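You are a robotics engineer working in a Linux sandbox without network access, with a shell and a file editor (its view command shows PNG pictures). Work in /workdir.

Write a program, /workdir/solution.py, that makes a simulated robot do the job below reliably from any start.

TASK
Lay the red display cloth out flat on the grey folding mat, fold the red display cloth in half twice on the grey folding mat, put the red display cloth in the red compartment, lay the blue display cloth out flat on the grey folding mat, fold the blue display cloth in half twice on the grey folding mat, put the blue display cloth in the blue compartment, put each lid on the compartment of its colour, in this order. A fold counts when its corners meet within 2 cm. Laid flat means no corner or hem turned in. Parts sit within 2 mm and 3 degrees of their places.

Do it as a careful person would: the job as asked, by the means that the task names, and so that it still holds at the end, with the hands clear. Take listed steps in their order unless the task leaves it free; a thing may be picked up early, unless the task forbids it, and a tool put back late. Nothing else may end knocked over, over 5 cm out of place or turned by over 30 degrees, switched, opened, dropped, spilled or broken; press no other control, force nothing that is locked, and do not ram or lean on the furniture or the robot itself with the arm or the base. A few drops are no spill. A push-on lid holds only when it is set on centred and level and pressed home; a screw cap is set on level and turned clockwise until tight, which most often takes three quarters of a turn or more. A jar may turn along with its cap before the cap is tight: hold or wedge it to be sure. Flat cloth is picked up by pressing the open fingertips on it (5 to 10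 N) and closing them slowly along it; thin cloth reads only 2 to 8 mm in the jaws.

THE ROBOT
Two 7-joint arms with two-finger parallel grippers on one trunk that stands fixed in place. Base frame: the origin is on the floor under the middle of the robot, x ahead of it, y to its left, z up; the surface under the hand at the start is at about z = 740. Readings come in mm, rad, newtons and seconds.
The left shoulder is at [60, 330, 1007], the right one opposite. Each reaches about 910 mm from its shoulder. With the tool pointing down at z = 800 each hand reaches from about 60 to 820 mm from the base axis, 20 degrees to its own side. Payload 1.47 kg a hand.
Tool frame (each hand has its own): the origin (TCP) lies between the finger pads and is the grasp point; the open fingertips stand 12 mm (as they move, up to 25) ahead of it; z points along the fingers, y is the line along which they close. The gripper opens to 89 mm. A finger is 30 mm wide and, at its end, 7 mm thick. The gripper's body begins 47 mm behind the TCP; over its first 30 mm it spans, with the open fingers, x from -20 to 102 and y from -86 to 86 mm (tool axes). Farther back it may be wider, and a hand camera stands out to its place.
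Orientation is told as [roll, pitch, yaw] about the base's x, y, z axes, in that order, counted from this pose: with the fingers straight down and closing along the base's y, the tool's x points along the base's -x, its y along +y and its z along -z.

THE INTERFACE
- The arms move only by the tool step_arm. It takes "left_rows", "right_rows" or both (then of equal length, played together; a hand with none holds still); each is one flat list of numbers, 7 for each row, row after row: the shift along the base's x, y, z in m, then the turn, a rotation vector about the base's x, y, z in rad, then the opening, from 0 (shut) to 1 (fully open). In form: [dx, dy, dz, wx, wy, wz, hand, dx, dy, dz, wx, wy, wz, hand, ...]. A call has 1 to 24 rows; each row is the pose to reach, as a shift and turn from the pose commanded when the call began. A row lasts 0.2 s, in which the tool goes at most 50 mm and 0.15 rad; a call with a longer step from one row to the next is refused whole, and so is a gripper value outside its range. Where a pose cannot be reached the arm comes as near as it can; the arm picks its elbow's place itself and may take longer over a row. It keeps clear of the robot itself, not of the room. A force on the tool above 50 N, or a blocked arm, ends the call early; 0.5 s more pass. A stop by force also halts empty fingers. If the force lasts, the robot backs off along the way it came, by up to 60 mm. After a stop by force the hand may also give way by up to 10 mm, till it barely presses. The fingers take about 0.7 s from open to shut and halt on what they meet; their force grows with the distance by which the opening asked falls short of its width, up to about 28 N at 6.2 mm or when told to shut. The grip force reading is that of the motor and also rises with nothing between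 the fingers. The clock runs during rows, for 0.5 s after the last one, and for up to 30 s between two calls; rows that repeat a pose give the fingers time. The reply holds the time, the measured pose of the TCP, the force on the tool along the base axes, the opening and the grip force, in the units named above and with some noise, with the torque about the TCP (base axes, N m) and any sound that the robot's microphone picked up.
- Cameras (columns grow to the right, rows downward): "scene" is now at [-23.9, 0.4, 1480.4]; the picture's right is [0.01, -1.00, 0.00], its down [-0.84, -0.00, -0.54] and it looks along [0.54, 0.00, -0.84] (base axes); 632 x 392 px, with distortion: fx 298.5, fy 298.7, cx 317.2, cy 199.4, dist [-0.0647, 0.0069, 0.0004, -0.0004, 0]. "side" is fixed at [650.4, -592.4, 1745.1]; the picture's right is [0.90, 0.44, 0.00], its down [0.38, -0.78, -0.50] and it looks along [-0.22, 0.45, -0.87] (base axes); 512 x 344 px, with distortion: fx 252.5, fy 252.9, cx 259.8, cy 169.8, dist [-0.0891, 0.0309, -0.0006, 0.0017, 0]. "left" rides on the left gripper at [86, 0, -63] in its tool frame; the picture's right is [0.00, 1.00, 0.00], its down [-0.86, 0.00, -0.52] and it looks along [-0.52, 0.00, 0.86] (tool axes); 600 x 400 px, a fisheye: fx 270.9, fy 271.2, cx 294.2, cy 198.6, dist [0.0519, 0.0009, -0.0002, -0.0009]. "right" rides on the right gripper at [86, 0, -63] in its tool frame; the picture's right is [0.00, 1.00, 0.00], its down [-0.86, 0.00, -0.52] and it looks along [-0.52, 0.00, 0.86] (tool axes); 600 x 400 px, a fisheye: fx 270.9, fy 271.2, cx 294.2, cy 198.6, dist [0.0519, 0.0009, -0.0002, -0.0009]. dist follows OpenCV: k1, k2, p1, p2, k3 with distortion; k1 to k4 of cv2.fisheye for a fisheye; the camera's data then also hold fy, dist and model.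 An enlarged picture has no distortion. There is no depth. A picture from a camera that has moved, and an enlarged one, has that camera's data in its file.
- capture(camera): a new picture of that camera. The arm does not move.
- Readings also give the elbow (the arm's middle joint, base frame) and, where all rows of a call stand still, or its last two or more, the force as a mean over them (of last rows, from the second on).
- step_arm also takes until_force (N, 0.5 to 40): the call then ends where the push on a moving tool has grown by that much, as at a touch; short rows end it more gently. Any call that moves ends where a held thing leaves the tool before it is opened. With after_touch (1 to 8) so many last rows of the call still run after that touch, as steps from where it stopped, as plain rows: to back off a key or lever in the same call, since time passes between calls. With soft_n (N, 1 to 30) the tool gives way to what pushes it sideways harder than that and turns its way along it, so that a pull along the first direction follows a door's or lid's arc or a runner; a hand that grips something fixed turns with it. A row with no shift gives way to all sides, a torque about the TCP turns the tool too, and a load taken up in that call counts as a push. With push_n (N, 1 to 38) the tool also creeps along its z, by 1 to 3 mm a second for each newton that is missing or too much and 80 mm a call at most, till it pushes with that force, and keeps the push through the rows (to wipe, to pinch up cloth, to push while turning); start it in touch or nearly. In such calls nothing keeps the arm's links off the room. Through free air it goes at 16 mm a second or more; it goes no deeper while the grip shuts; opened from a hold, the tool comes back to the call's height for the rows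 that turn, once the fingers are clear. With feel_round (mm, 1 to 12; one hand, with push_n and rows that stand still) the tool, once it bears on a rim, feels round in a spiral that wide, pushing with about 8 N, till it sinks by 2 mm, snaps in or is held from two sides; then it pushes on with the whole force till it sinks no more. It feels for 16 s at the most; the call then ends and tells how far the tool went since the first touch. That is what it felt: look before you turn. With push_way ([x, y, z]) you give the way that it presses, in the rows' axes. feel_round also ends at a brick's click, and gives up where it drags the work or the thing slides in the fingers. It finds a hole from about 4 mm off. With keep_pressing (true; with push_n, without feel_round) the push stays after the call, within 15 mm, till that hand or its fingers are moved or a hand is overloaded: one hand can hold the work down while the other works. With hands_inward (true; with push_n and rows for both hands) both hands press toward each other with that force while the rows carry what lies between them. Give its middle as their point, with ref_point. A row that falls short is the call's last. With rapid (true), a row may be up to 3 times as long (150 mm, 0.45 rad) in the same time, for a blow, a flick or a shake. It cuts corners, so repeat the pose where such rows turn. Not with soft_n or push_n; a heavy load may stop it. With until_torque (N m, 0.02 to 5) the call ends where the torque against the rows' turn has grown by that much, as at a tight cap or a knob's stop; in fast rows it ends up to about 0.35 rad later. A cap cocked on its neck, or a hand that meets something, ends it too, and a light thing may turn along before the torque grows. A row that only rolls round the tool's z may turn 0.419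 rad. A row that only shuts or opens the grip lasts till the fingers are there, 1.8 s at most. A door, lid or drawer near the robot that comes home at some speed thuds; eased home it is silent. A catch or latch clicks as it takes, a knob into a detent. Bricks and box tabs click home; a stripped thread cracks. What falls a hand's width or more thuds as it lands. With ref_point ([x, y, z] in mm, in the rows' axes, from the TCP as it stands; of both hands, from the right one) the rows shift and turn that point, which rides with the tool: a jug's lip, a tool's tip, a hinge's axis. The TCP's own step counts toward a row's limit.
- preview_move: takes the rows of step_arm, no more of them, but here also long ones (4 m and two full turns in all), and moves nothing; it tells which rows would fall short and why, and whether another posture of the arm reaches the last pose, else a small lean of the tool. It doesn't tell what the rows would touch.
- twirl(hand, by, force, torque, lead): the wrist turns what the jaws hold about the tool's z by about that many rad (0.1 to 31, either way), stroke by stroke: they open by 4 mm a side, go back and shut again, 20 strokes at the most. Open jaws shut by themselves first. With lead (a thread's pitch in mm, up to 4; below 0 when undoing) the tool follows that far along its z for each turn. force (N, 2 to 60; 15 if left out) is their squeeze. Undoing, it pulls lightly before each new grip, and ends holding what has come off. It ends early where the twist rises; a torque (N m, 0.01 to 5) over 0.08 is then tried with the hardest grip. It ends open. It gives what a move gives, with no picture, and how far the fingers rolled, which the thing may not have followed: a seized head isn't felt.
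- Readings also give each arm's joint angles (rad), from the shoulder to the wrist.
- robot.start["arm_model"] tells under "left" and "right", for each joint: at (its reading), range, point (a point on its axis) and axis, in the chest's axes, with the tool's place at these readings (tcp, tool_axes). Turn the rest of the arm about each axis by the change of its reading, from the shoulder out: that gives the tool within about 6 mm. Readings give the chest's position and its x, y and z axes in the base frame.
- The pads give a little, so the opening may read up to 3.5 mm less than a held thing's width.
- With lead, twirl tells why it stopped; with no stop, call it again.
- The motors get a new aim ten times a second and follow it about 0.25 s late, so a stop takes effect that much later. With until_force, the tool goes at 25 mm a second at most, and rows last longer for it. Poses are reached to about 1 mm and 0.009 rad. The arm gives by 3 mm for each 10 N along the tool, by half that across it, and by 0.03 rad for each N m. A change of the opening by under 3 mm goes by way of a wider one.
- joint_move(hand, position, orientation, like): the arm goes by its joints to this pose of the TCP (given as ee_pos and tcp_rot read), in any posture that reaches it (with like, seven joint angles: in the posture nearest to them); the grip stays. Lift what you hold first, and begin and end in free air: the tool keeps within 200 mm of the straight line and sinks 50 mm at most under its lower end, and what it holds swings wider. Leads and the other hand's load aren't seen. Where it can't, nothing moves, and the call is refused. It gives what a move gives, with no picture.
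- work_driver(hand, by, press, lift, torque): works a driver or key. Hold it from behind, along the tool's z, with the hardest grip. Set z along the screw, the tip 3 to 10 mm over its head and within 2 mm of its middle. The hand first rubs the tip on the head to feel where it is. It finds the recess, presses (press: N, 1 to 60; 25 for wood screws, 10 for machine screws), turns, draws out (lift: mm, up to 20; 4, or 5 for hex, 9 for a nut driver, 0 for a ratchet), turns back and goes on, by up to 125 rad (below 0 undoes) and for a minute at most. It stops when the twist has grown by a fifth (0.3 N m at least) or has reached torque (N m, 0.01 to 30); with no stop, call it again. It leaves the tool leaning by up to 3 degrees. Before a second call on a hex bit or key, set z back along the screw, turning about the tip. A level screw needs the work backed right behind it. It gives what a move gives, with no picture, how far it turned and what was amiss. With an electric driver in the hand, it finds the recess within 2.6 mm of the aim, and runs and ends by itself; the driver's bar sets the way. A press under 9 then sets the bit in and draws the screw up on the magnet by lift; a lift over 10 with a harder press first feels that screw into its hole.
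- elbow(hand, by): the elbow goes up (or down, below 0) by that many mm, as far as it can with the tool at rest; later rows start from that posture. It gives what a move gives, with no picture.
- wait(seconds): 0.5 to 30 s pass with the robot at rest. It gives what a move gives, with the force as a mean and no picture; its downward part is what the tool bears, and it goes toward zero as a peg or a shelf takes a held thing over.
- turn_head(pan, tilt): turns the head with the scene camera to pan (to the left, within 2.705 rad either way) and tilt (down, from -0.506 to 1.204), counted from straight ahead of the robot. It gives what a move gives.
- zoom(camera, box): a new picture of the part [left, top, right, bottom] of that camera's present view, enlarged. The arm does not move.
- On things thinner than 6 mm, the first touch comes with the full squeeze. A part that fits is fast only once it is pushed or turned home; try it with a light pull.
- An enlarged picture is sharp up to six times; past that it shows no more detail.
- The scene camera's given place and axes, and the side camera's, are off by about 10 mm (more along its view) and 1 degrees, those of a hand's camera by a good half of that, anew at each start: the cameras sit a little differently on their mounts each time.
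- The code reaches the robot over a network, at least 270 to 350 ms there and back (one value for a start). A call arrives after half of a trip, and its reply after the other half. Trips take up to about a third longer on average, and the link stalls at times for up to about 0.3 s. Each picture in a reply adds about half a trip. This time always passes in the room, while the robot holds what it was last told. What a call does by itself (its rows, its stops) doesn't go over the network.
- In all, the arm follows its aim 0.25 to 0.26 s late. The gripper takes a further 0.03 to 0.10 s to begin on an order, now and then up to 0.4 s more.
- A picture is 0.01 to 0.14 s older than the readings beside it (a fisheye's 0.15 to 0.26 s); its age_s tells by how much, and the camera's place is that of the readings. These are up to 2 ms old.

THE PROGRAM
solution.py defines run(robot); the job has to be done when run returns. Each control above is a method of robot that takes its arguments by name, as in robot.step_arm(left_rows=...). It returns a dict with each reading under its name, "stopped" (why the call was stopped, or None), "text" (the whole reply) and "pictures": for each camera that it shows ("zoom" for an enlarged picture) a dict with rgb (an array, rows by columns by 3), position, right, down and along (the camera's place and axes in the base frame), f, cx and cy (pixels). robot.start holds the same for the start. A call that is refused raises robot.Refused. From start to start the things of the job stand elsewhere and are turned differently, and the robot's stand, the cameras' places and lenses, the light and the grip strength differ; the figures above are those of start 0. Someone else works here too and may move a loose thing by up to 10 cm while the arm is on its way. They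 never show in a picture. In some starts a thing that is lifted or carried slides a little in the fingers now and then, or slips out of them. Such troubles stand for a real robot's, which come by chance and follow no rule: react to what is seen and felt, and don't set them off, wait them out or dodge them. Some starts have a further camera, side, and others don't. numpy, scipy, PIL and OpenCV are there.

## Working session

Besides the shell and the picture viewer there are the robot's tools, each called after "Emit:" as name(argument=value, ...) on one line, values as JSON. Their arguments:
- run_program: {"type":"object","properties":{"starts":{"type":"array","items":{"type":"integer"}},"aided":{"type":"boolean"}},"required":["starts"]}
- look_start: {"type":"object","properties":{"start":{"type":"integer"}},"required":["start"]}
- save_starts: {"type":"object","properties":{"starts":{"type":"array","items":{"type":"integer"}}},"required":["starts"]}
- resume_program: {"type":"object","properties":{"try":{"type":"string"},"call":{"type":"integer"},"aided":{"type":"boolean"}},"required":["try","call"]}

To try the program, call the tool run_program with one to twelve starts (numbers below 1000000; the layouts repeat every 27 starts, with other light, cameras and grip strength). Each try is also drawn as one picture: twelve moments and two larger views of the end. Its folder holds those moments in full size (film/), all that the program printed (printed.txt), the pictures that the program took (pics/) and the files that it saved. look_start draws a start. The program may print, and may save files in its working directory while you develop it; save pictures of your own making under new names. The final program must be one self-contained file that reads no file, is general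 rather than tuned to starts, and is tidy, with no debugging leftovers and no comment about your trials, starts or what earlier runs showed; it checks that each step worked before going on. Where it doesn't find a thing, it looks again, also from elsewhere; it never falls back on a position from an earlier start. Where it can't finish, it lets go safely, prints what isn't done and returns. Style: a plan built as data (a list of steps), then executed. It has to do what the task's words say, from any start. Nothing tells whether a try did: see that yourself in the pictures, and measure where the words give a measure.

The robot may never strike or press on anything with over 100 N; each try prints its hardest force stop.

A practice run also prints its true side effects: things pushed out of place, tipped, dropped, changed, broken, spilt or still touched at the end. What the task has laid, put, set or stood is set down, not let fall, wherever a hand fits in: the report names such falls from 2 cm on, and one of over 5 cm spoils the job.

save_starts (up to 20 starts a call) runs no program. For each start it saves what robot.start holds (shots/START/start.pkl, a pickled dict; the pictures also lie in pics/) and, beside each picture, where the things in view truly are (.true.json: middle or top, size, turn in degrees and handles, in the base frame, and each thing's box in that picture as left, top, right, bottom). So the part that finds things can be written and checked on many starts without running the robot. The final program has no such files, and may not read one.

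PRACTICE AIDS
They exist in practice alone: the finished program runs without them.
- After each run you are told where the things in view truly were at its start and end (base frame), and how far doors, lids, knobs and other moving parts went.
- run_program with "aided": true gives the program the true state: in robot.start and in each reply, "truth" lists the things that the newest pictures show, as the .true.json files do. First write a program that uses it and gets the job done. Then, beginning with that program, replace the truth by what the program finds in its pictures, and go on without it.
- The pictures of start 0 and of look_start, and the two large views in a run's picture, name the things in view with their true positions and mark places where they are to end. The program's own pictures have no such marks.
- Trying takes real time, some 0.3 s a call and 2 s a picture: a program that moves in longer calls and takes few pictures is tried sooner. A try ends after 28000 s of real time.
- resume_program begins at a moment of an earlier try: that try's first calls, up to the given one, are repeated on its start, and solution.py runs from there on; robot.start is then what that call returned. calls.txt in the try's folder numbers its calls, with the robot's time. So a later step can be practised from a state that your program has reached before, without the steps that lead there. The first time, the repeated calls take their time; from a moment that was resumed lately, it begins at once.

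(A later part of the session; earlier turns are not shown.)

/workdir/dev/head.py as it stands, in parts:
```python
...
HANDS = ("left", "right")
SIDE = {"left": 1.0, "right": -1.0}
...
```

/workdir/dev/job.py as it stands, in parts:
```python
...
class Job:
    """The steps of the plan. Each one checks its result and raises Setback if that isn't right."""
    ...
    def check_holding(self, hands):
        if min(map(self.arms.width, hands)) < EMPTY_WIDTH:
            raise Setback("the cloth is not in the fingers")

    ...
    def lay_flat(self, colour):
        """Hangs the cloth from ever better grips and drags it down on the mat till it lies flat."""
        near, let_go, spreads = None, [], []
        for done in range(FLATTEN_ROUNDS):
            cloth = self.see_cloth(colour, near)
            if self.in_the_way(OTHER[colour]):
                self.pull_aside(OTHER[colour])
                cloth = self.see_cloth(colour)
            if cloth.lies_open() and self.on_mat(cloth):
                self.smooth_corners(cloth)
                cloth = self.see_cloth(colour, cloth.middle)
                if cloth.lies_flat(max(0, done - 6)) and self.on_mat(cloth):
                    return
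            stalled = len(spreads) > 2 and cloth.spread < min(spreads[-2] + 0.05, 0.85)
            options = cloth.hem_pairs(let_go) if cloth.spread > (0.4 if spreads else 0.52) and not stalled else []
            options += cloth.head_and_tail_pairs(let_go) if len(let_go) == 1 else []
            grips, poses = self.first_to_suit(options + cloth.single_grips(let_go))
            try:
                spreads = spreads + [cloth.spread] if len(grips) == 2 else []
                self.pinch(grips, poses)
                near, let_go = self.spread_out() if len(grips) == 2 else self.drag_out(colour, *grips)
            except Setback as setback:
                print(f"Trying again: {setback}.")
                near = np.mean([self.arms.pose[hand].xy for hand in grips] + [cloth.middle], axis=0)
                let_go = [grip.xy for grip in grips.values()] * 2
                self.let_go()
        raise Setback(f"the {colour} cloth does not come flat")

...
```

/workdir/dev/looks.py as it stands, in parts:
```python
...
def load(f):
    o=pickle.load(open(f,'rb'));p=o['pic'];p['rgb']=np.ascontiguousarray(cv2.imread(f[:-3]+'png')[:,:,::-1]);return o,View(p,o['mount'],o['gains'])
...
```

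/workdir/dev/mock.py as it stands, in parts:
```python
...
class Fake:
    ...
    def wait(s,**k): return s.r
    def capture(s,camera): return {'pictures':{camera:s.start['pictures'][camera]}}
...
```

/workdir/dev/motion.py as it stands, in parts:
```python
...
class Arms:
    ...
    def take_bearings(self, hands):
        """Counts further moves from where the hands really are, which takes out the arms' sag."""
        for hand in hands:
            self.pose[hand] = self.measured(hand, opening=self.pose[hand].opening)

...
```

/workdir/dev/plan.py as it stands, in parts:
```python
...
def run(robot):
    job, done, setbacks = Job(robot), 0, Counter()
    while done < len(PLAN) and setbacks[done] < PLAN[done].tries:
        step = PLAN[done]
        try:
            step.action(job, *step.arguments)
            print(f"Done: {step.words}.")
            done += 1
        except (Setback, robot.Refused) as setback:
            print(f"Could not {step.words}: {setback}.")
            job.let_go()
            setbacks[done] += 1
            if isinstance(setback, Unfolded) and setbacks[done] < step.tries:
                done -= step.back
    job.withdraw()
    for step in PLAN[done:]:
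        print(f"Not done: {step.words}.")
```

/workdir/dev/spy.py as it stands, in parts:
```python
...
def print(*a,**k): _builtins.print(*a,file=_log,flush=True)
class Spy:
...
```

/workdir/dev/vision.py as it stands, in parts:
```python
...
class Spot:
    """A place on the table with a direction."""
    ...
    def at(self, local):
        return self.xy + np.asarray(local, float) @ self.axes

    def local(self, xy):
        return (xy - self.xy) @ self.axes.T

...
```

Emit:
run_program(starts=[10,11,15,17,20,21,22,23,26,27], aided=true)

```text
start 10: the program ran to its end; ended at 360 s after 173 calls; force stops 0; side effects: none; picture: runs/023_start10/film.png
truly, at the start (base frame, mm): red display cloth middle [549.0, 368.0, 761.0], its own corners [[581.0, 350.0, 742.0], [617.0, 303.0, 763.0], [580.0, 278.0, 741.0], [485.0, 436.0, 741.0]], 24% lying open; grey folding mat top [640.0, 86.0, 742.0], turned -90.0 degrees; red compartment top [537.0, -197.0, 746.0], turned -90.0 degrees; blue display cloth middle [738.0, 389.0, 758.0], its own corners [[718.0, 401.0, 741.0], [737.0, 468.0, 758.0], [784.0, 468.0, 741.0], [662.0, 401.0, 741.0]], 22% lying open; blue compartment top [713.0, -197.0, 746.0], turned -90.0 degrees; red box lid middle [790.0, -476.0, 756.0], turned 94.0 degrees; blue box lid middle [559.0, -431.0, 756.0], turned -129.0 degrees; cloth box middle [625.0, -197.0, 762.0], turned -90.0 degrees
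truly, at the end (base frame, mm): red display cloth middle [529.0, 0.0, 747.0], its own corners [[382.0, 92.0, 736.0], [442.0, -116.0, 808.0], [667.0, -106.0, 742.0], [630.0, 147.0, 748.0]], 89% lying open; grey folding mat top [640.0, 86.0, 742.0], turned -90.0 degrees; red compartment top [537.0, -197.0, 746.0], turned -90.0 degrees; blue display cloth middle [738.0, 389.0, 758.0], its own corners [[718.0, 401.0, 741.0], [737.0, 468.0, 758.0], [784.0, 468.0, 741.0], [662.0, 401.0, 741.0]], 22% lying open; blue compartment top [713.0, -197.0, 746.0], turned -90.0 degrees; red box lid middle [790.0, -476.0, 756.0], turned 94.0 degrees; blue box lid middle [559.0, -431.0, 756.0], turned -129.0 degrees; cloth box middle [625.0, -197.0, 762.0], turned -90.0 degrees

start 11: the program ran to its end; ended at 1111 s after 400 calls; force stops 0; side effects: display cloth blue is still touched; picture: runs/023_start11/film.png
truly, at the start (base frame, mm): red display cloth middle [579.0, 381.0, 758.0], its own corners [[613.0, 343.0, 741.0], [596.0, 282.0, 759.0], [541.0, 286.0, 750.0], [571.0, 484.0, 741.0]], 28% lying open; grey folding mat top [640.0, 86.0, 742.0], turned -90.0 degrees; red compartment top [537.0, -197.0, 746.0], turned -90.0 degrees; blue display cloth middle [735.0, 377.0, 758.0], its own corners [[704.0, 401.0, 741.0], [723.0, 464.0, 761.0], [769.0, 482.0, 741.0], [707.0, 312.0, 779.0]], 23% lying open; blue compartment top [713.0, -197.0, 746.0], turned -90.0 degrees; red box lid middle [813.0, -427.0, 756.0], turned 150.0 degrees; blue box lid middle [564.0, -412.0, 756.0], turned -86.0 degrees; cloth box middle [625.0, -197.0, 762.0], turned -90.0 degrees
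truly, at the end (base frame, mm): red display cloth middle [537.0, -196.0, 753.0], its own corners [[475.0, -144.0, 753.0], [486.0, -142.0, 753.0], [475.0, -120.0, 748.0], [484.0, -161.0, 755.0]], 26% lying open; grey folding mat top [640.0, 86.0, 742.0], turned -90.0 degrees; red compartment top [537.0, -197.0, 746.0], turned -90.0 degrees; blue display cloth middle [557.0, 141.0, 748.0], its own corners [[448.0, 286.0, 740.0], [637.0, 170.0, 743.0], [600.0, -48.0, 745.0], [616.0, 172.0, 748.0]], 38% lying open; blue compartment top [713.0, -197.0, 746.0], turned -90.0 degrees; red box lid middle [813.0, -427.0, 756.0], turned 150.0 degrees; blue box lid middle [564.0, -412.0, 756.0], turned -86.0 degrees; cloth box middle [625.0, -197.0, 762.0], turned -90.0 degrees

start 15: the program ran to its end; ended at 1021 s after 358 calls; force stops 0; side effects: none; picture: runs/023_start15/film.png
truly, at the start (base frame, mm): red display cloth middle [397.0, 218.0, 761.0], its own corners [[424.0, 198.0, 742.0], [425.0, 138.0, 756.0], [377.0, 118.0, 741.0], [437.0, 291.0, 757.0]], 20% lying open; grey folding mat top [490.0, -114.0, 742.0], turned -90.0 degrees; red compartment top [387.0, -397.0, 746.0], turned -90.0 degrees; blue display cloth middle [642.0, 162.0, 759.0], its own corners [[616.0, 171.0, 741.0], [613.0, 230.0, 754.0], [667.0, 276.0, 741.0], [570.0, 146.0, 741.0]], 22% lying open; blue compartment top [563.0, -397.0, 746.0], turned -90.0 degrees; red box lid middle [649.0, -645.0, 756.0], turned 65.0 degrees; blue box lid middle [428.0, -663.0, 756.0], turned -87.0 degrees; cloth box middle [475.0, -397.0, 762.0], turned -90.0 degrees
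truly, at the end (base frame, mm): red display cloth middle [391.0, -392.0, 752.0], its own corners [[343.0, -318.0, 748.0], [354.0, -316.0, 749.0], [370.0, -331.0, 760.0], [337.0, -325.0, 750.0]], 26% lying open; grey folding mat top [490.0, -114.0, 742.0], turned -90.0 degrees; red compartment top [387.0, -397.0, 746.0], turned -90.0 degrees; blue display cloth middle [557.0, -390.0, 754.0], its own corners [[501.0, -324.0, 747.0], [507.0, -324.0, 755.0], [510.0, -319.0, 768.0], [514.0, -347.0, 755.0]], 26% lying open; blue compartment top [563.0, -397.0, 746.0], turned -90.0 degrees; red box lid middle [649.0, -645.0, 756.0], turned 65.0 degrees; blue box lid middle [428.0, -663.0, 756.0], turned -87.0 degrees; cloth box middle [475.0, -397.0, 762.0], turned -90.0 degrees

start 17: the program ran to its end; ended at 916 s after 305 calls; force stops 0; side effects: none; picture: runs/023_start17/film.png
truly, at the start (base frame, mm): red display cloth middle [357.0, 250.0, 757.0], its own corners [[415.0, 264.0, 743.0], [439.0, 208.0, 741.0], [390.0, 131.0, 761.0], [260.0, 303.0, 741.0]], 37% lying open; grey folding mat top [490.0, -14.0, 742.0], turned -90.0 degrees; red compartment top [387.0, -297.0, 746.0], turned -90.0 degrees; blue display cloth middle [639.0, 256.0, 759.0], its own corners [[607.0, 273.0, 741.0], [618.0, 333.0, 754.0], [672.0, 357.0, 763.0], [559.0, 261.0, 741.0]], 25% lying open; blue compartment top [563.0, -297.0, 746.0], turned -90.0 degrees; red box lid middle [736.0, -549.0, 756.0], turned 4.0 degrees; blue box lid middle [399.0, -511.0, 756.0], turned 92.0 degrees
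truly, at the end (base frame, mm): red display cloth middle [387.0, 59.0, 747.0], its own corners [[368.0, -117.0, 753.0], [467.0, 70.0, 751.0], [379.0, 231.0, 754.0], [487.0, 55.0, 763.0]], 39% lying open; grey folding mat top [490.0, -14.0, 742.0], turned -90.0 degrees; red compartment top [387.0, -297.0, 746.0], turned -90.0 degrees; blue display cloth middle [639.0, 256.0, 759.0], its own corners [[607.0, 273.0, 741.0], [618.0, 333.0, 754.0], [672.0, 357.0, 763.0], [559.0, 261.0, 741.0]], 25% lying open; blue compartment top [563.0, -297.0, 746.0], turned -90.0 degrees; red box lid middle [736.0, -549.0, 756.0], turned 4.0 degrees; blue box lid middle [399.0, -511.0, 756.0], turned 92.0 degrees; cloth box middle [475.0, -297.0, 762.0], turned -90.0 degrees

start 20: the program ran to its end; ended at 708 s after 287 calls; force stops 0; side effects: none; picture: runs/023_start20/film.png
truly, at the start (base frame, mm): red display cloth middle [378.0, 362.0, 757.0], its own corners [[404.0, 331.0, 741.0], [395.0, 277.0, 752.0], [261.0, 318.0, 741.0], [452.0, 399.0, 754.0]], 27% lying open; grey folding mat top [490.0, 36.0, 742.0], turned -90.0 degrees; red compartment top [387.0, -247.0, 746.0], turned -90.0 degrees; blue display cloth middle [604.0, 343.0, 760.0], its own corners [[591.0, 356.0, 742.0], [611.0, 407.0, 752.0], [674.0, 432.0, 741.0], [534.0, 368.0, 741.0]], 21% lying open; blue compartment top [563.0, -247.0, 746.0], turned -90.0 degrees; red box lid middle [594.0, -493.0, 756.0], turned 100.0 degrees; blue box lid middle [388.0, -455.0, 756.0], turned -177.0 degrees; cloth box middle [475.0, -247.0, 762.0], turned -90.0 degrees
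truly, at the end (base frame, mm): red display cloth middle [386.0, -246.0, 751.0], its own corners [[319.0, -193.0, 757.0], [325.0, -192.0, 748.0], [326.0, -189.0, 751.0], [341.0, -187.0, 750.0]], 26% lying open; grey folding mat top [490.0, 36.0, 742.0], turned -90.0 degrees; red compartment top [386.0, -247.0, 746.0], turned -90.0 degrees; blue display cloth middle [562.0, -248.0, 752.0], its own corners [[524.0, -181.0, 751.0], [545.0, -166.0, 760.0], [489.0, -205.0, 759.0], [510.0, -195.0, 747.0]], 28% lying open; blue compartment top [562.0, -247.0, 746.0], turned -90.0 degrees; red box lid middle [386.0, -246.0, 794.0], turned 90.0 degrees; blue box lid middle [562.0, -246.0, 794.0], turned -180.0 degrees; cloth box middle [474.0, -247.0, 762.0], turned -90.0 degrees

start 21: the program ran to its end; ended at 756 s after 301 calls; force stops 0; side effects: none; picture: runs/023_start21/film.png
truly, at the start (base frame, mm): red display cloth middle [392.0, 355.0, 758.0], its own corners [[424.0, 346.0, 742.0], [423.0, 289.0, 756.0], [372.0, 255.0, 742.0], [464.0, 330.0, 741.0]], 23% lying open; grey folding mat top [490.0, 36.0, 742.0], turned -90.0 degrees; red compartment top [387.0, -247.0, 746.0], turned -90.0 degrees; blue display cloth middle [587.0, 355.0, 760.0], its own corners [[551.0, 379.0, 742.0], [561.0, 431.0, 746.0], [706.0, 412.0, 741.0], [522.0, 333.0, 759.0]], 22% lying open; blue compartment top [563.0, -247.0, 746.0], turned -90.0 degrees; red box lid middle [633.0, -472.0, 756.0], turned 165.0 degrees; blue box lid middle [393.0, -470.0, 756.0], turned -87.0 degrees; cloth box middle [475.0, -247.0, 762.0], turned -90.0 degrees
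truly, at the end (base frame, mm): red display cloth middle [390.0, -245.0, 752.0], its own corners [[318.0, -205.0, 751.0], [339.0, -186.0, 747.0], [334.0, -185.0, 748.0], [341.0, -167.0, 762.0]], 28% lying open; grey folding mat top [490.0, 36.0, 742.0], turned -90.0 degrees; red compartment top [385.0, -248.0, 746.0], turned -90.0 degrees; blue display cloth middle [553.0, -238.0, 752.0], its own corners [[497.0, -167.0, 758.0], [500.0, -167.0, 750.0], [499.0, -175.0, 749.0], [486.0, -202.0, 763.0]], 27% lying open; blue compartment top [561.0, -248.0, 746.0], turned -90.0 degrees; red box lid middle [384.0, -249.0, 794.0], turned -180.0 degrees; blue box lid middle [560.0, -247.0, 794.0], turned -90.0 degrees; cloth box middle [473.0, -248.0, 762.0], turned -90.0 degrees

start 22: the program ran to its end; ended at 969 s after 330 calls; force stops 2, the hardest at 50 N; side effects: display cloth red is still touched; picture: runs/023_start22/film.png
truly, at the start (base frame, mm): red display cloth middle [437.0, 264.0, 757.0], its own corners [[451.0, 260.0, 742.0], [477.0, 213.0, 748.0], [414.0, 140.0, 745.0], [514.0, 341.0, 741.0]], 28% lying open; grey folding mat top [490.0, -14.0, 742.0], turned -90.0 degrees; red compartment top [387.0, -297.0, 746.0], turned -90.0 degrees; blue display cloth middle [594.0, 302.0, 762.0], its own corners [[572.0, 318.0, 742.0], [572.0, 380.0, 757.0], [615.0, 408.0, 742.0], [553.0, 237.0, 768.0]], 19% lying open; blue compartment top [563.0, -297.0, 746.0], turned -90.0 degrees; red box lid middle [694.0, -547.0, 756.0], turned 107.0 degrees; blue box lid middle [452.0, -535.0, 756.0], turned -114.0 degrees; cloth box middle [475.0, -297.0, 762.0], turned -90.0 degrees
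truly, at the end (base frame, mm): red display cloth middle [411.0, 39.0, 750.0], its own corners [[461.0, -130.0, 754.0], [431.0, 28.0, 749.0], [455.0, 213.0, 750.0], [384.0, 34.0, 743.0]], 32% lying open; grey folding mat top [490.0, -14.0, 742.0], turned -90.0 degrees; red compartment top [387.0, -297.0, 746.0], turned -90.0 degrees; blue display cloth middle [594.0, 302.0, 762.0], its own corners [[572.0, 318.0, 742.0], [572.0, 380.0, 757.0], [615.0, 408.0, 742.0], [553.0, 237.0, 768.0]], 19% lying open; blue compartment top [563.0, -297.0, 746.0], turned -90.0 degrees; red box lid middle [694.0, -547.0, 756.0], turned 107.0 degrees; blue box lid middle [452.0, -535.0, 756.0], turned -114.0 degrees; cloth box middle [475.0, -297.0, 762.0], turned -90.0 degrees

start 23: the program ran to its end; ended at 931 s after 348 calls; force stops 0; side effects: none; picture: runs/023_start23/film.png
truly, at the start (base frame, mm): red display cloth middle [488.0, 346.0, 759.0], its own corners [[534.0, 367.0, 743.0], [565.0, 317.0, 757.0], [537.0, 248.0, 742.0], [451.0, 401.0, 753.0]], 24% lying open; grey folding mat top [590.0, 36.0, 742.0], turned -90.0 degrees; red compartment top [487.0, -247.0, 746.0], turned -90.0 degrees; blue display cloth middle [718.0, 358.0, 765.0], its own corners [[712.0, 383.0, 741.0], [752.0, 433.0, 757.0], [788.0, 413.0, 741.0], [647.0, 351.0, 741.0]], 18% lying open; blue compartment top [663.0, -247.0, 746.0], turned -90.0 degrees; red box lid middle [744.0, -499.0, 756.0], turned 115.0 degrees; blue box lid middle [492.0, -483.0, 756.0], turned 121.0 degrees; cloth box middle [575.0, -247.0, 762.0], turned -90.0 degrees
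truly, at the end (base frame, mm): red display cloth middle [485.0, -239.0, 752.0], its own corners [[440.0, -166.0, 771.0], [410.0, -217.0, 762.0], [432.0, -175.0, 747.0], [433.0, -175.0, 750.0]], 27% lying open; grey folding mat top [590.0, 36.0, 742.0], turned -90.0 degrees; red compartment top [487.0, -247.0, 746.0], turned -90.0 degrees; blue display cloth middle [663.0, -246.0, 752.0], its own corners [[604.0, -183.0, 754.0], [604.0, -192.0, 751.0], [583.0, -240.0, 747.0], [620.0, -167.0, 757.0]], 27% lying open; blue compartment top [663.0, -247.0, 746.0], turned -90.0 degrees; red box lid middle [486.0, -246.0, 794.0], turned 90.0 degrees; blue box lid middle [662.0, -246.0, 794.0], turned 90.0 degrees; cloth box middle [575.0, -247.0, 762.0], turned -90.0 degrees

start 26: the program ran to its end; ended at 901 s after 346 calls; force stops 0; side effects: none; picture: runs/023_start26/film.png
truly, at the start (base frame, mm): red display cloth middle [485.0, 303.0, 764.0], its own corners [[514.0, 314.0, 742.0], [538.0, 260.0, 751.0], [522.0, 219.0, 741.0], [513.0, 370.0, 772.0]], 20% lying open; grey folding mat top [540.0, -14.0, 742.0], turned -90.0 degrees; red compartment top [437.0, -297.0, 746.0], turned -90.0 degrees; blue display cloth middle [688.0, 247.0, 763.0], its own corners [[675.0, 270.0, 741.0], [678.0, 334.0, 763.0], [727.0, 329.0, 741.0], [645.0, 180.0, 765.0]], 19% lying open; blue compartment top [613.0, -297.0, 746.0], turned -90.0 degrees; red box lid middle [819.0, -531.0, 756.0], turned 31.0 degrees; blue box lid middle [471.0, -551.0, 756.0], turned 23.0 degrees; cloth box middle [525.0, -297.0, 762.0], turned -90.0 degrees
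truly, at the end (base frame, mm): red display cloth middle [438.0, -304.0, 757.0], its own corners [[407.0, -254.0, 747.0], [357.0, -280.0, 753.0], [359.0, -257.0, 748.0], [395.0, -266.0, 747.0]], 22% lying open; grey folding mat top [540.0, -14.0, 742.0], turned -90.0 degrees; red compartment top [437.0, -297.0, 746.0], turned -90.0 degrees; blue display cloth middle [600.0, -296.0, 754.0], its own corners [[585.0, -234.0, 759.0], [547.0, -248.0, 749.0], [542.0, -233.0, 747.0], [560.0, -266.0, 750.0]], 24% lying open; blue compartment top [613.0, -297.0, 746.0], turned -90.0 degrees; red box lid middle [438.0, -298.0, 794.0], turned 0.0 degrees; blue box lid middle [613.0, -296.0, 794.0], turned 0.0 degrees; cloth box middle [525.0, -297.0, 762.0], turned -90.0 degrees

start 27: the program ran to its end; ended at 1009 s after 360 calls; force stops 0; side effects: display cloth blue is still touched; picture: runs/023_start27/film.png
truly, at the start (base frame, mm): red display cloth middle [363.0, 348.0, 761.0], its own corners [[402.0, 351.0, 743.0], [421.0, 288.0, 744.0], [406.0, 251.0, 743.0], [281.0, 377.0, 742.0]], 24% lying open; grey folding mat top [440.0, 86.0, 742.0], turned -90.0 degrees; red compartment top [337.0, -197.0, 746.0], turned -90.0 degrees; blue display cloth middle [593.0, 397.0, 760.0], its own corners [[570.0, 419.0, 741.0], [584.0, 476.0, 759.0], [686.0, 464.0, 745.0], [530.0, 369.0, 760.0]], 22% lying open; blue compartment top [513.0, -197.0, 746.0], turned -90.0 degrees; red box lid middle [592.0, -411.0, 756.0], turned 166.0 degrees; blue box lid middle [346.0, -426.0, 756.0], turned -175.0 degrees; cloth box middle [425.0, -197.0, 762.0], turned -90.0 degrees
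truly, at the end (base frame, mm): red display cloth middle [339.0, -197.0, 753.0], its own corners [[282.0, -129.0, 747.0], [269.0, -165.0, 755.0], [273.0, -151.0, 756.0], [287.0, -136.0, 754.0]], 26% lying open; grey folding mat top [440.0, 86.0, 742.0], turned -90.0 degrees; red compartment top [337.0, -197.0, 746.0], turned -90.0 degrees; blue display cloth middle [433.0, 140.0, 748.0], its own corners [[370.0, 178.0, 758.0], [371.0, 187.0, 746.0], [369.0, 194.0, 748.0], [385.0, 193.0, 747.0]], 24% lying open; blue compartment top [513.0, -197.0, 746.0], turned -90.0 degrees; red box lid middle [592.0, -411.0, 756.0], turned 166.0 degrees; blue box lid middle [346.0, -426.0, 756.0], turned -175.0 degrees; cloth box middle [425.0, -197.0, 762.0], turned -90.0 degrees
```

```bash
cd /workdir; python3 dev/folds.py runs/023*; for d in runs/023*; do echo "== $d"; grep -E '^(Trying|Could not|Not done|\w*Error|Watchdog)' $d/log.txt | cut -c1-110 | sed -E 's/Trying again: /T:/; s/the cloth is not in the fingers/miss/; s/Could not //' | uniq -c | tr -s ' ' | tr '\n' ';'; echo; done
```

```text
10 . . . . . . . . 106:F0.95
11 . . . . . . . . . 112:F0.91 120:F0.94 129:F0.95 137:F0.96 144:F0.95 151:F0.95 159:F0.95 164:F0.95 173:F0.95 181:F0.96 189:F0.95 196:F0.94 203:F0.95 208:F0.95 216:F0.93 224:F0.94 232:F0.95 . . 261:F0.92 269:F0.97 283:H15,14 296:Q33/26 300:Q33/26 . . . . . . . . . . . | w2.1 D42/38 S43/42 top784
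15 . . . . . . 91:F0.93 99:F0.95 111:F0.94 120:F0.95 129:F0.94 137:F0.96 146:F0.93 154:F0.95 164:F0.95 172:F0.95 181:F0.95 189:F0.96 204:H5,26 217:Q24/19 221:Q24/19 . . . . 273:F0.99 282:F0.99 . . 304:F0.96 315:F0.96 329:H16,5 345:Q22/16 349:Q22/16 | w1.7 D45/45 S35/34 top775 | w2.3 D33/31
17 . . . . . . . . . . . . . . . . . . . . . . . . . . . .
20 . . . 60:F0.95 71:F0.97 81:F0.98 89:F1.00 103:H10,7 116:Q25/25 120:Q25/25 . . . . . 181:F0.94 191:F0.96 205:H13,15 218:Q36/30 222:Q36/30 | w3.3 D25/22 S23/22 top768 | w1.9 D42/36 S69/69 top771
21 . . . 59:F0.94 71:F0.95 83:F0.92 92:F0.95 101:F0.98 115:H5,17 128:Q22/18 132:Q22/18 . . . . . 196:F0.95 205:F0.96 219:H13,5 233:Q16/8 237:Q16/8 | w2.1 D39/38 S46/45 top769 | w2.4 D21/18 S40/38 top771
22 . . . . . . . . . . . . . . . . . . . . . . . . . . . . . . . .
23 . . . . . 75:F0.89 85:F0.97 93:F0.98 107:H9,19 120:Q24/19 124:Q24/19 . . . . . . . . . . 235:F0.96 244:F0.96 258:H3,10 271:Q24/23 275:Q24/23 | w2.6 D32/32 S60/60 top777 | w2.3 D47/47 S83/82 top783
26 . . . 59:F0.94 70:F0.96 79:F0.98 88:F0.98 102:H9,5 116:Q24/23 120:Q24/23 . . . . . 179:F0.91 187:F0.95 196:F0.95 205:F0.98 214:F0.98 222:F0.98 231:F0.96 240:F0.97 254:H7,16 267:Q27/21 271:Q27/21 | w3.0 D30/29 S56/55 top782 | w2.7 D100/100 S45/43 top786
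27 . . . . . . . . . . 116:F0.95 127:F0.97 136:F0.97 144:F0.98 159:H14,8 173:Q20/15 177:Q20/15 . . . . . . . . . . . . 300:F0.90 309:F0.96 317:F0.95 327:F0.97 336:F0.98 350:H17,17 | w2.5 D26/23 S39/38 top779
== runs/023_start10
 6 T:miss.; 4 lay the red cloth out flat on the mat: the red cloth is not to be seen.; 1 Not done: lay the red cloth out flat on the mat.; 1 Not done: fold the red cloth in half.; 1 Not done: fold the red cloth in half again.; 1 Not done: put the red cloth in the red compartment.; 1 Not done: lay the blue cloth out flat on the mat.; 1 Not done: fold the blue cloth in half.; 1 Not done: fold the blue cloth in half again.; 1 Not done: put the blue cloth in the blue compartment.; 1 Not done: put the red lid on the red compartment.; 1 Not done: put the blue lid on the blue compartment.;
== runs/023_start11
 6 T:miss.; 1 fold the red cloth in half: the corners of the red cloth do not meet.; 3 T:miss.; 1 fold the red cloth in half: the corners of the red cloth do not meet.; 3 T:miss.; 1 T:a move ended early: stopped in row 2 (left hand): the held thing left the tool; the commanded po; 1 T:miss.;
== runs/023_start15
 1 T:a move ended early: stopped in row 2 (left hand): the held thing left the tool; the commanded po; 1 fold the blue cloth in half: the corners of the blue cloth do not meet.;
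== runs/023_start17
 2 lay the red cloth out flat on the mat: the red cloth does not come flat.;
== runs/023_start20
 1 put the blue lid on the blue compartment: the blue lid has moved.;
== runs/023_start21

== runs/023_start22
 2 lay the red cloth out flat on the mat: the red cloth does not come flat.;
== runs/023_start23
 1 T:miss.; 1 put the red lid on the red compartment: the red lid was not carried: stopped in row 7 (right hand): ;
== runs/023_start26
 1 T:a move ended early: stopped in row 2 (right hand): the held thing left the tool; the commanded p;
== runs/023_start27
 2 T:a move ended early: stopped in row 2 (left hand): the held thing left the tool; the commanded po; 1 lay the blue cloth out flat on the mat: the blue cloth does not come flat.;
```

```bash
cd /workdir; cat dev/looks.py; PACK=1 FIT=1 python3 dev/looks.py 190 10 runs/023_start17:0-190 runs/023_start22:0-210
```

```text
import pickle,json,glob,time,sys,os
exec(''.join(open(f'/workdir/dev/{n}.py').read() for n in('head','motion','vision','cloth')))
# looks.py size cols rundirs...   (run:lo-hi limits the call numbers)
sz,cols=int(sys.argv[1]),int(sys.argv[2]);ims=[]
def load(f):
    o=pickle.load(open(f,'rb'));p=o['pic'];p['rgb']=np.ascontiguousarray(cv2.imread(f[:-3]+'png')[:,:,::-1]);return o,View(p,o['mount'],o['gains'])
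for d in sys.argv[3:]:
    d,_,rng=d.partition(':');lo,hi=map(int,rng.split('-')) if rng else (0,9999)
    if not os.path.exists(d+'/looks.pkl'): continue
    for L in pickle.load(open(d+'/looks.pkl','rb')):
        if not lo<=L['n']<=hi: continue
        o,v=load(d+'/p%03d.pkl'%L['n']);c=(L['outline'].min(0)+L['outline'].max(0))/2;H=max(85,np.ptp(L['outline'],axis=0).max()/2+15) if os.environ.get('FIT') else 185;g=2*H/sz
        k=(np.arange(sz)-sz/2)*g;xy=np.stack([np.tile((c[0]-k)[:,None],(1,sz)),np.tile(c[1]-k,(sz,1))],-1)
        im=cv2.remap(cv2.GaussianBlur(v.picture['rgb'],(0,0),max(.3,g*.4))[:,:,::-1].copy(),v.pixels(lifted(xy,743)).astype(np.float32),None,1)
        P=lambda q:(int(round((c[1]-q[1])/g+sz/2)),int(round((c[0]-q[0])/g+sz/2)))
        for q in L['truth'].get('own_corners',[]): cv2.circle(im,P(q),2,(0,255,0) if q[2]<747 else (255,255,255),-1)
        for h,(q,n,*_) in L['grips'].items():
            cv2.line(im,P(q),P(q+20*n),(0,255,255) if h=='left' else (255,255,0),2)
            if 'widths' in L and h in L['widths']: cv2.putText(im,'%.1f'%L['widths'][h],tuple(np.clip(np.add(P(q+42*n),(-10,4)),(0,24),sz-24).tolist()),0,.4,(255,255,255),1)
        cv2.putText(im,'%s:%d %.2f/%s %s'%(d.split('start')[-1],L['n'],Cloth(L['outline']).spread,L['truth'].get('lies_open',''),L.get('variant','')),(3,13),0,.45,(0,0,0),1)
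        ims.append(im)
    if not os.environ.get('PACK'): ims+=[ims[0]*0]*(-len(ims)%cols)
ims+=[ims[0]*0]*(-len(ims)%cols)
cv2.imwrite('/workdir/pics/m.png',np.vstack([np.hstack(ims[i:i+cols]) for i in range(0,len(ims),cols)]))
```

View /workdir/pics/m.png

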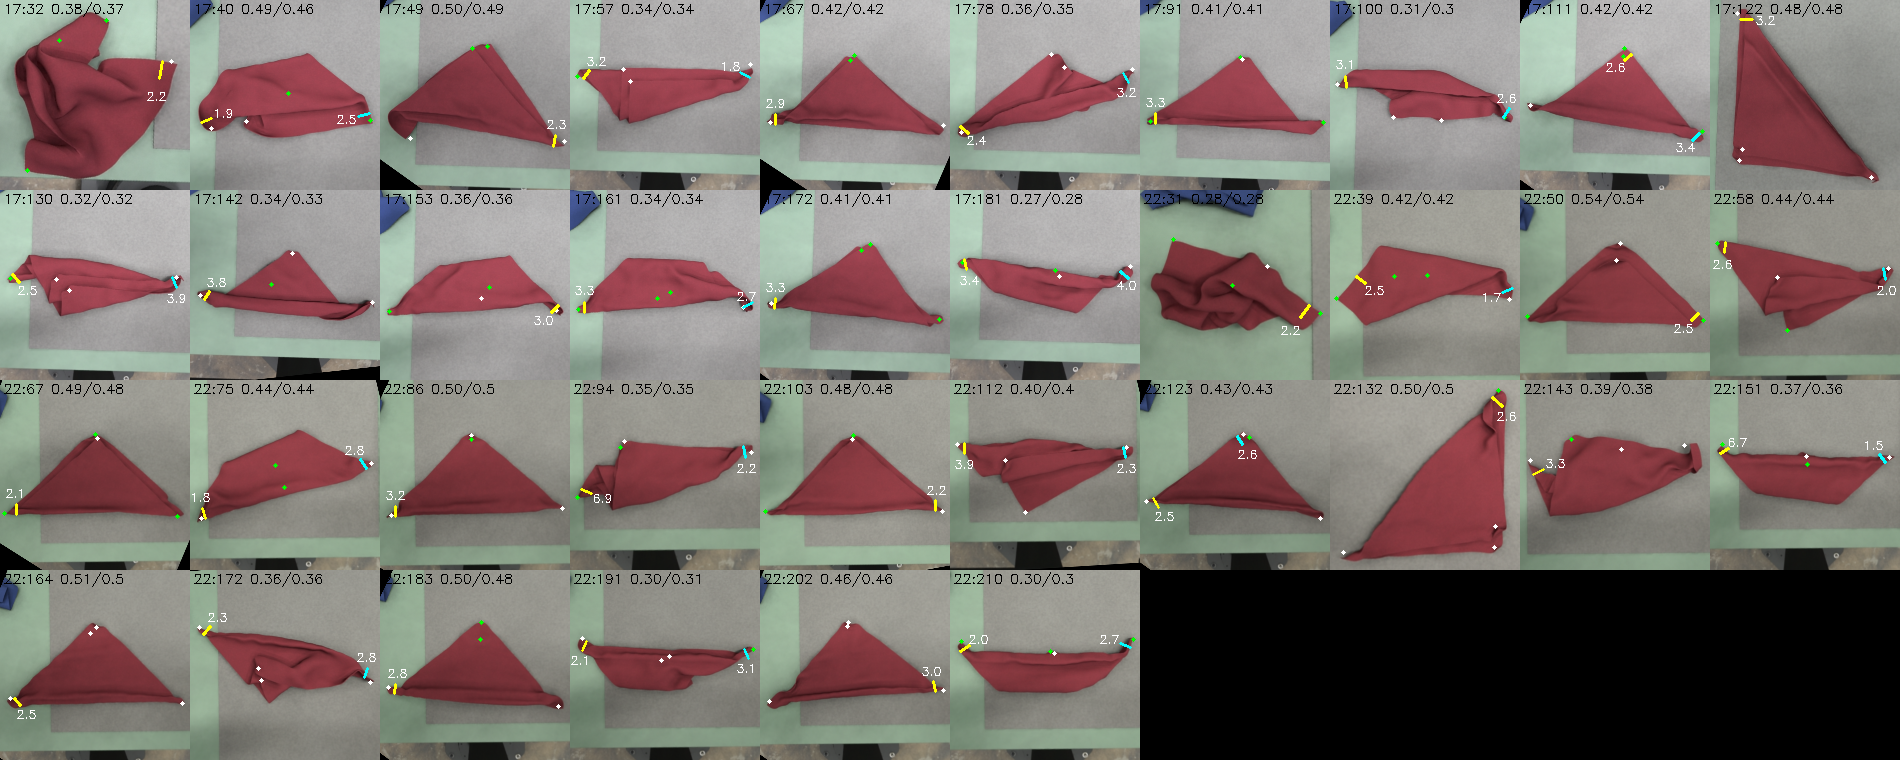

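```bash
cd /workdir; cat > dev/layers.py <<'EOF'
# per fold: corner offsets of layers 2,3,4 from layer 1 (x,y,z above mat)
import pickle,glob,sys,numpy as np,re,os
from scipy.spatial.distance import pdist
sel=[]
f=lambda v:'%3d,%3d,%2d'%tuple(v)
for d in sys.argv[1:]:
    try: L=pickle.load(open(d+'/looks.pkl','rb'))
    except: continue
    order=None;stage=0;line=''
    for l in L:
        t=l['truth'];c=np.array(t['own_corners'])-[0,0,742];o=t['lies_open']
        if o>.88:
            if line: print(line)
            order=[np.argmax(c[:,:2]@v) for v in((-1,1),(1,1),(1,-1),(-1,-1))];stage=1;line='';continue
        if not stage: continue
        c=c[order];b=[1,1,0]
        if stage==1 and .44<o<.6: line='%3s:%3d H L %s (z%2d) R %s (z%2d)'%(d.split('start')[-1],l['n'],f(c[1]-c[0]*b),c[0][2],f(c[2]-c[3]*b),c[3][2]);stage=2;sel.append('%s:%d-%d'%(d,l['n'],l['n']))
        elif stage==2 and o<.35: line+=' Q%2.0f z%2d | '%(pdist(c).max(),c[0][2])+' | '.join(f(c[k]-c[0]*b) for k in(1,2,3));stage=0;sel.append('%s:%d-%d'%(d,l['n'],l['n']))
    if line: print(line)
open('/workdir/pics/sel.txt','w').write(' '.join(sel))
EOF
python3 dev/layers.py runs/023*; PACK=1 FIT=1 python3 dev/looks.py 240 8 $(cat pics/sel.txt)
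```

```text
 11:251 H L 124,185, 1 (z13) R -160,169,-1 (z14)
 11:283 H L  12, -6,13 (z 7) R  10, -2,11 (z 1) Q33 z 7 |  11, -1, 5 |   3, 20, 6 |  -3, -5,27
 15:204 H L   5, -2, 6 (z 6) R  20,  4,17 (z 1) Q24 z 3 |   5,  1, 3 |  15,  7, 3 |   0, -5,17
 15:329 H L  10, -5,15 (z 4) R   5,  2, 7 (z 8) Q22 z 1 |   7,  0, 8 |  10, 13,16 |   2,  7,10
 20:103 H L   6,  2, 6 (z 2) R   3,  6,17 (z 9) Q25 z 2 |   6,  2, 4 |  22, 11, 4 |   1,  6,13
 20:205 H L  10, -1, 9 (z 1) R   7, -1,14 (z 1) Q36 z 1 |   8,  2, 5 |  23, 19, 4 |  -2,  2,23
 21:115 H L  -9, -9,12 (z 1) R   5,  0, 5 (z 5) Q22 z 1 | -11, -8, 1 | -12, 10,14 | -14, -3,12
 21:219 H L  -2, -4, 6 (z 5) R -10,  6, 7 (z 2) Q16 z 3 |  -1, -3, 4 |  -3,  5, 8 |   0, -2,19
 23:107 H L  10, -7,15 (z 1) R   8, -3, 2 (z 1) Q24 z 1 |   4, -6, 5 |  11, 12,18 |   1, -1,18
 23:258 H L   1, -3, 7 (z 8) R  10, -2, 4 (z 5) Q24 z 5 |   2,  4, 5 |  16, 17, 9 |   4, -1, 8
 26:102 H L  -7, -6, 1 (z 1) R   5, -1, 9 (z 8) Q24 z 1 |  -7, -7, 1 |  -6, 16, 6 | -13,  1,11
 26:254 H L   6,-14, 5 (z 1) R  -1,  1,12 (z 5) Q27 z 1 |   7,-13, 2 |   3,  8,19 |  -1, -2,25
 27:159 H L   8, -8, 9 (z 1) R   7,  3, 3 (z 1) Q20 z 1 |   7, -5, 6 |   8, 10,16 |  -2,  2,15
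 27:350 H L  -2,-10,20 (z 7) R  15, -4, 9 (z 3)
```

View /workdir/pics/m.png

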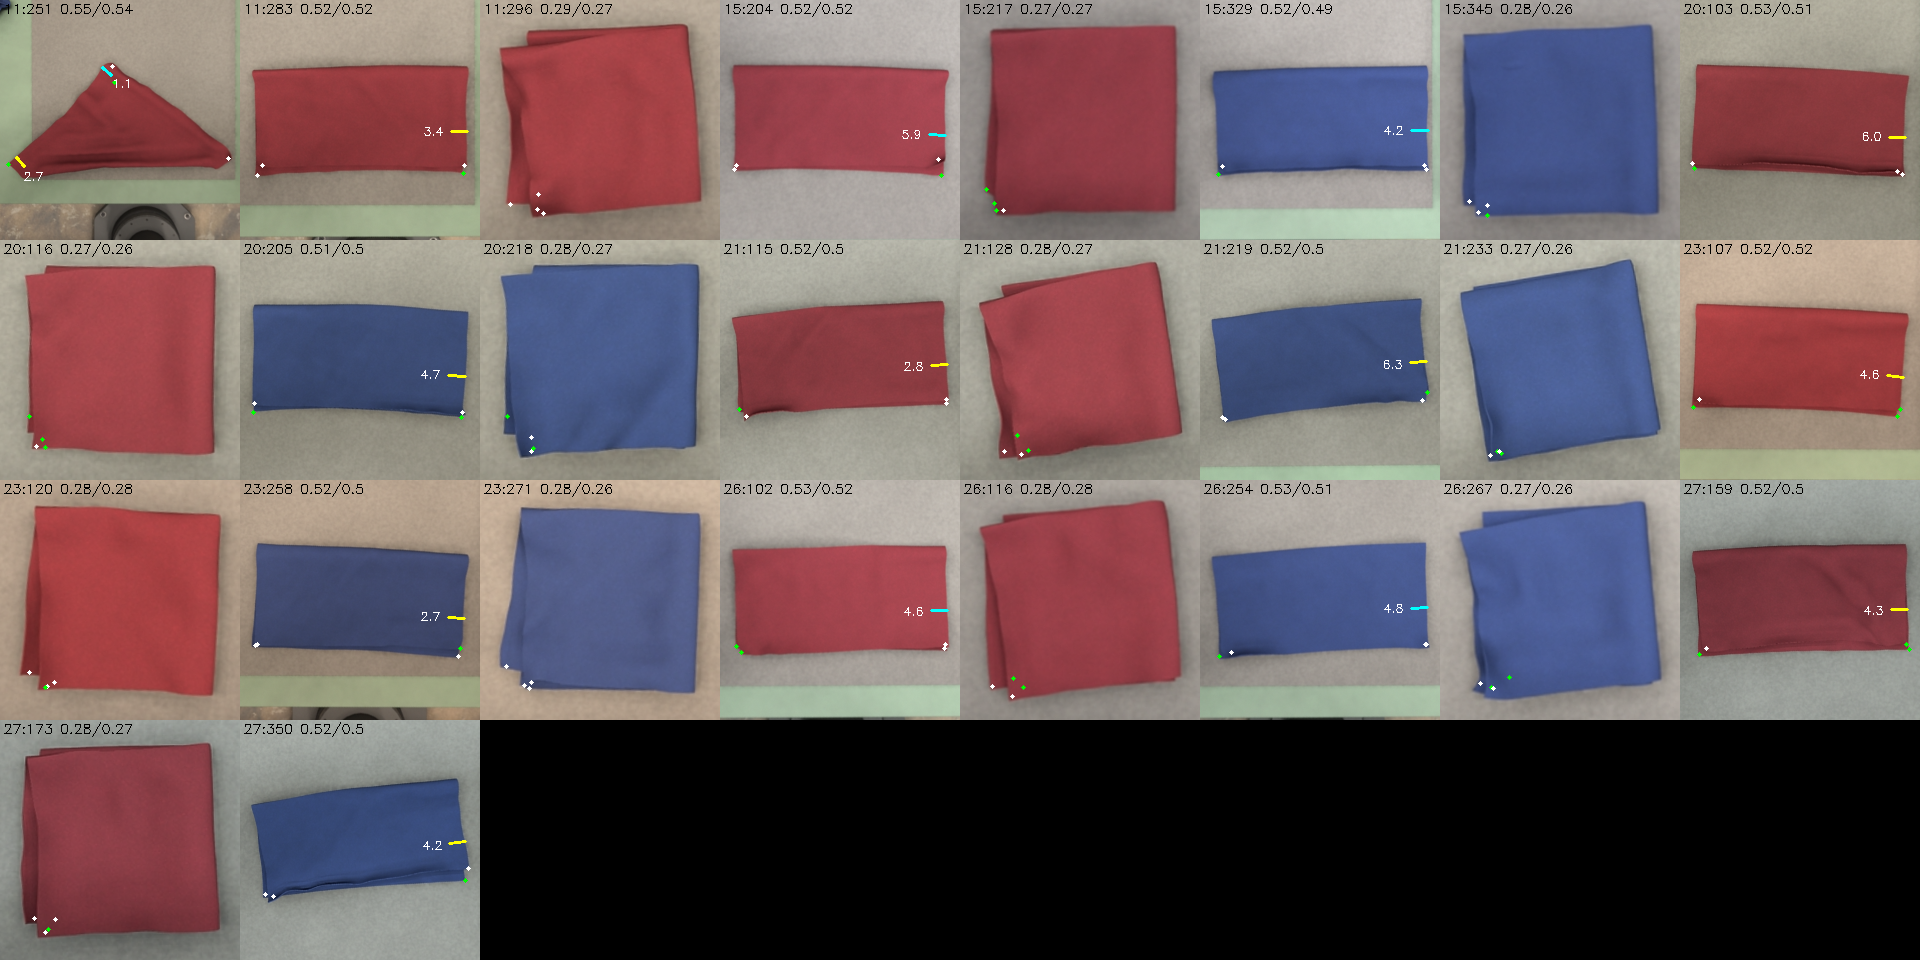

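```bash
cd /workdir; cat > dev/mkres.py <<'EOF'
# mkres.py rundir:call ... -> dev/res.py : restores calibration for resumed tries (told apart by the robot's time)
import sys,pickle,glob,re,numpy as np
R={}
for a in sys.argv[1:]:
    d,call=a.split(':');call=int(call);M={};G={}
    for f in sorted(glob.glob(d+'/p*.pkl')):
        if int(f[-7:-4])>call: break
        o=pickle.load(open(f,'rb'))
        if o['mat'] is None: continue
        M[o['cam']]=o['mount'].tolist();G[o['cam']]=o['gains'].tolist();mat=o['mat'].tolist()
        if o['box'] is not None: box=o['box'].tolist()
        t=o['reading']['time_s']
    R[t]=(M,G,mat,box,eval(re.search(r'HEIGHT (.*)',open(d+'/log.txt').read())[1]))
open('/workdir/dev/res.py','w').write(f'''
def restored(robot,limit):
    r=Spy(robot,limit);st=dict(r.start);st.update(r.wait(seconds=0.5));st['arm_model']={{h:{{'point':[[60.,330*SIDE[h],0]]}} for h in HANDS}}
    st['pictures']={{c:robot.capture(camera=c)['pictures'][c] for c in('scene',*HANDS)}};r.start=st;j=Job(r)
    R={R};M,G,mat,box,H=R[min(R,key=lambda t:abs(t+1.5-st['time_s']))];print('BEGIN',_time.ctime())
    j.eyes.mount.update({{c:np.array(v) for c,v in M.items()}});j.eyes.gains.update({{c:np.array(v) for c,v in G.items()}})
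    j.mat=Spot(*mat);j.box=Spot(*box);j.arms.height_error=H;j.arms.take_bearings(HANDS)
    j.work=Spot(*j.mat.at(np.clip(j.mat.local((480, 0)), (-55, -10), (35, 5))), j.mat.yaw)
    return r,j
''');print(list(R))
EOF
python3 dev/mkres.py runs/023_start26:116 runs/023_start21:128; cat dev/lib7.py dev/m.py; grep -E '^#(10[3-9]|11[0-6]) ' runs/023_start26/log.txt | cut -c1-140
```

```text
[320.2, 346.2]
def trial(j,r,grip,press,steps,colour='red',hand='left'):
    a=j.arms;p=j.astride(grip,j.facing_along(hand,grip.xy,heading(grip.inward)+np.pi/2));P=grip.pinch
    a.travel({OTHER[hand]:a.aside(OTHER[hand],p.xy),hand:p.shifted(z=14)});a.take_bearings([hand])
    pr=p.shifted(z=-press);met=pr.shifted(grip.inward*pr.opening*(P.meet-.5)).but(opening=3.3,lean=grip.inward*P.last_tilt)
    def tr():
        o=r._r.zoom(camera=hand,box=[144,80,444,380]);r._truth(o);m=a.measured(hand)
        c=sorted((k for k in range(4)),key=lambda k:distance(r.truth[colour+' display cloth']['own_corners'][k][:2],grip.xy))[:2]
        C=np.array(r.truth[colour+' display cloth']['own_corners'])[sorted(c)];s=(m.xy-grip.xy)@grip.inward
        if steps: print('   TEST pads %.0f..%.0f z%.1f F%.0f,%.0f g%.0f |'%(s-m.opening/2,s+m.opening/2,m.z-MAT_Z,a.force(hand)[:2]@grip.inward,a.force(hand)[2],a.reading[hand+'_grasp_force']),*('%.0f,%d'%((q[:2]-grip.xy)@grip.inward,q[2]-MAT_Z) for q in C))
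        return o['pictures']['zoom']
    if steps:
        a.attempt(({hand:pr},4));tr()
        for t in(.3,.5,.7,.85): a.attempt(({hand:pr.blend(met,t)},2));tr()
        a.attempt(({hand:met},2))
    else: a.attempt(({hand:pr},4),({hand:met},9))
    shut=met.but(opening=0).shifted(z=1)
    if a.attempt(({hand:shut},2)): a.attempt(({hand:shut},2))
    w=a.width(hand);up=shut.shifted(grip.inward*35).but(z=MAT_Z+32);a.attempt({hand:shut.shifted(grip.inward*6).but(z=MAT_Z+20)},{hand:up},speed=80)
    pic=tr();r.k=vars(r).get('k',0)+1;v=View(pic,j.eyes.mount[hand],j.eyes.gains[hand]);pts=ring(shut.xy+4*grip.inward,5,MAT_Z+1)
    left=v.colours(pts[None]).shows[colour].mean();im=pic['rgb'][:,:,::-1].copy()
    for q in v.pixels(pts): cv2.circle(im,tuple(q.astype(int).tolist()),2,(0,255,0),-1)
    cv2.imwrite('t%03d.png'%r.k,im)
    print('   TEST%d'%r.k,tuple(P),'press',press,'w',w,a.width(hand),'LEFT %.1f'%left)
    a.attempt({hand:up.but(xy=grip.xy+grip.inward*(P.depth-(1-P.meet)*p.opening*.6),z=MAT_Z+8)},speed=80)
    o=a.pose[hand].but(opening=20);a.attempt(({hand:o.shifted(z=3)},3),({hand:o.shifted(z=40)},2))
def spot(c,side,t,P):
    C=c.corners();p,q=C[side],C[(side+1)%4];xy=p+t*(q-p);n=across(unit(q-p))
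    near=c.outline[np.abs((c.outline-xy)@across(n))<15];return Grip(xy+n*((near-xy)@n).min(),n,P)
import sys,cv2,numpy as np
# usage: m.py cols size files...
cols=int(sys.argv[1]);sz=int(sys.argv[2]);ims=[]
for f in sys.argv[3:]:
    im=cv2.imread(f);s=sz/max(im.shape[:2]);im=cv2.resize(im,None,fx=s,fy=s,interpolation=cv2.INTER_AREA if s<1 else cv2.INTER_CUBIC)
    cv2.putText(im,f.split('/')[-1][:-4],(3,14),0,.45,(0,255,255),1);ims.append(im)
H=max(i.shape[0] for i in ims);W=max(i.shape[1] for i in ims)
rows=(len(ims)+cols-1)//cols;o=np.zeros((rows*H,cols*W,3),np.uint8)
for k,i in enumerate(ims):o[k//cols*H:k//cols*H+i.shape[0],k%cols*W:k%cols*W+i.shape[1]]=i
cv2.imwrite('/workdir/pics/m.png',o)
#103 pinch<fold_over  r398 t286.8 | L n12 [431.4,273.0,952.8] F[0,0,0] w88.6 g0 j-0.3,-0.1,1.1,1.8 | R n12 [429.0,-129.6,780.4] F[0,1,0] w46
#104 pinch<fold_over  r406 t291.7 | R n20 [434.9,-120.9,768.2] F[-2,0,12] w8.2 g16 j-0.5,0.5,0.5,0.1
#105 pinch<fold_over  r429 t299.1 | R n7 [434.2,-118.4,768.1] F[-2,0,13] w6.2 g13 j-0.5,0.5,0.5,0.1
#106 pinch<fold_over  r434 t300.4 | R n2 [432.3,-113.3,784.0] F[0,1,0] w4.6 g8 j-0.6,0.4,0.5,0.2
#107 fold_over<bring_right_side_left  r439 t303.1 | R n5 [431.1,-14.6,851.2] F[0,0,0] w4.6 g8 j-0.6,0.2,0.8,0.5
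#108 fold_over<bring_right_side_left capture['right'] r441 t
#109 fold_over<bring_right_side_left  r447 t305.7 | R n6 [430.6,78.4,787.5] F[1,0,0] w4.6 g8 j-0.5,0.3,0.8,0.6
#110 fold_over<bring_right_side_left  r450 t306.9 | R n2 [425.1,82.5,779.9] F[0,0,0] w4.6 g8 j-0.4,0.4,0.8,0.6
#111 release<fold_over  r454 t309.1 | R n6 [424.4,94.0,820.2] F[0,0,0] w16.3 g0 j-0.5,0.3,0.8,0.6
#112 stroke<fold_over  r456 t311.3 | R n3 [425.7,50.8,803.3] F[-1,0,-1] w4.2 g0 j-0.4,0.6,0.6,0.3
#113 stroke<fold_over  r464 t315.5 | R n17 [427.1,80.5,767.7] F[1,-1,5] w52.4 g1 j-0.5,0.4,0.7,0.6
#114 stroke<fold_over  r467 t317.5 | R n2 [426.3,79.3,803.0] F[1,-1,0] w52.4 g0 j-0.5,0.4,0.8,0.5
#115 look_down<see_cloth  r468 t320.2 | L n8 [446.4,386.4,953.7] F[0,0,0] w88.6 g0 j-0.5,-0.1,1.1,1.6 | R n8 [379.6,-14.2,1064.5] F[1,0,-1] 
#116 look_down<see_cloth zoom['right'] r469 t
```

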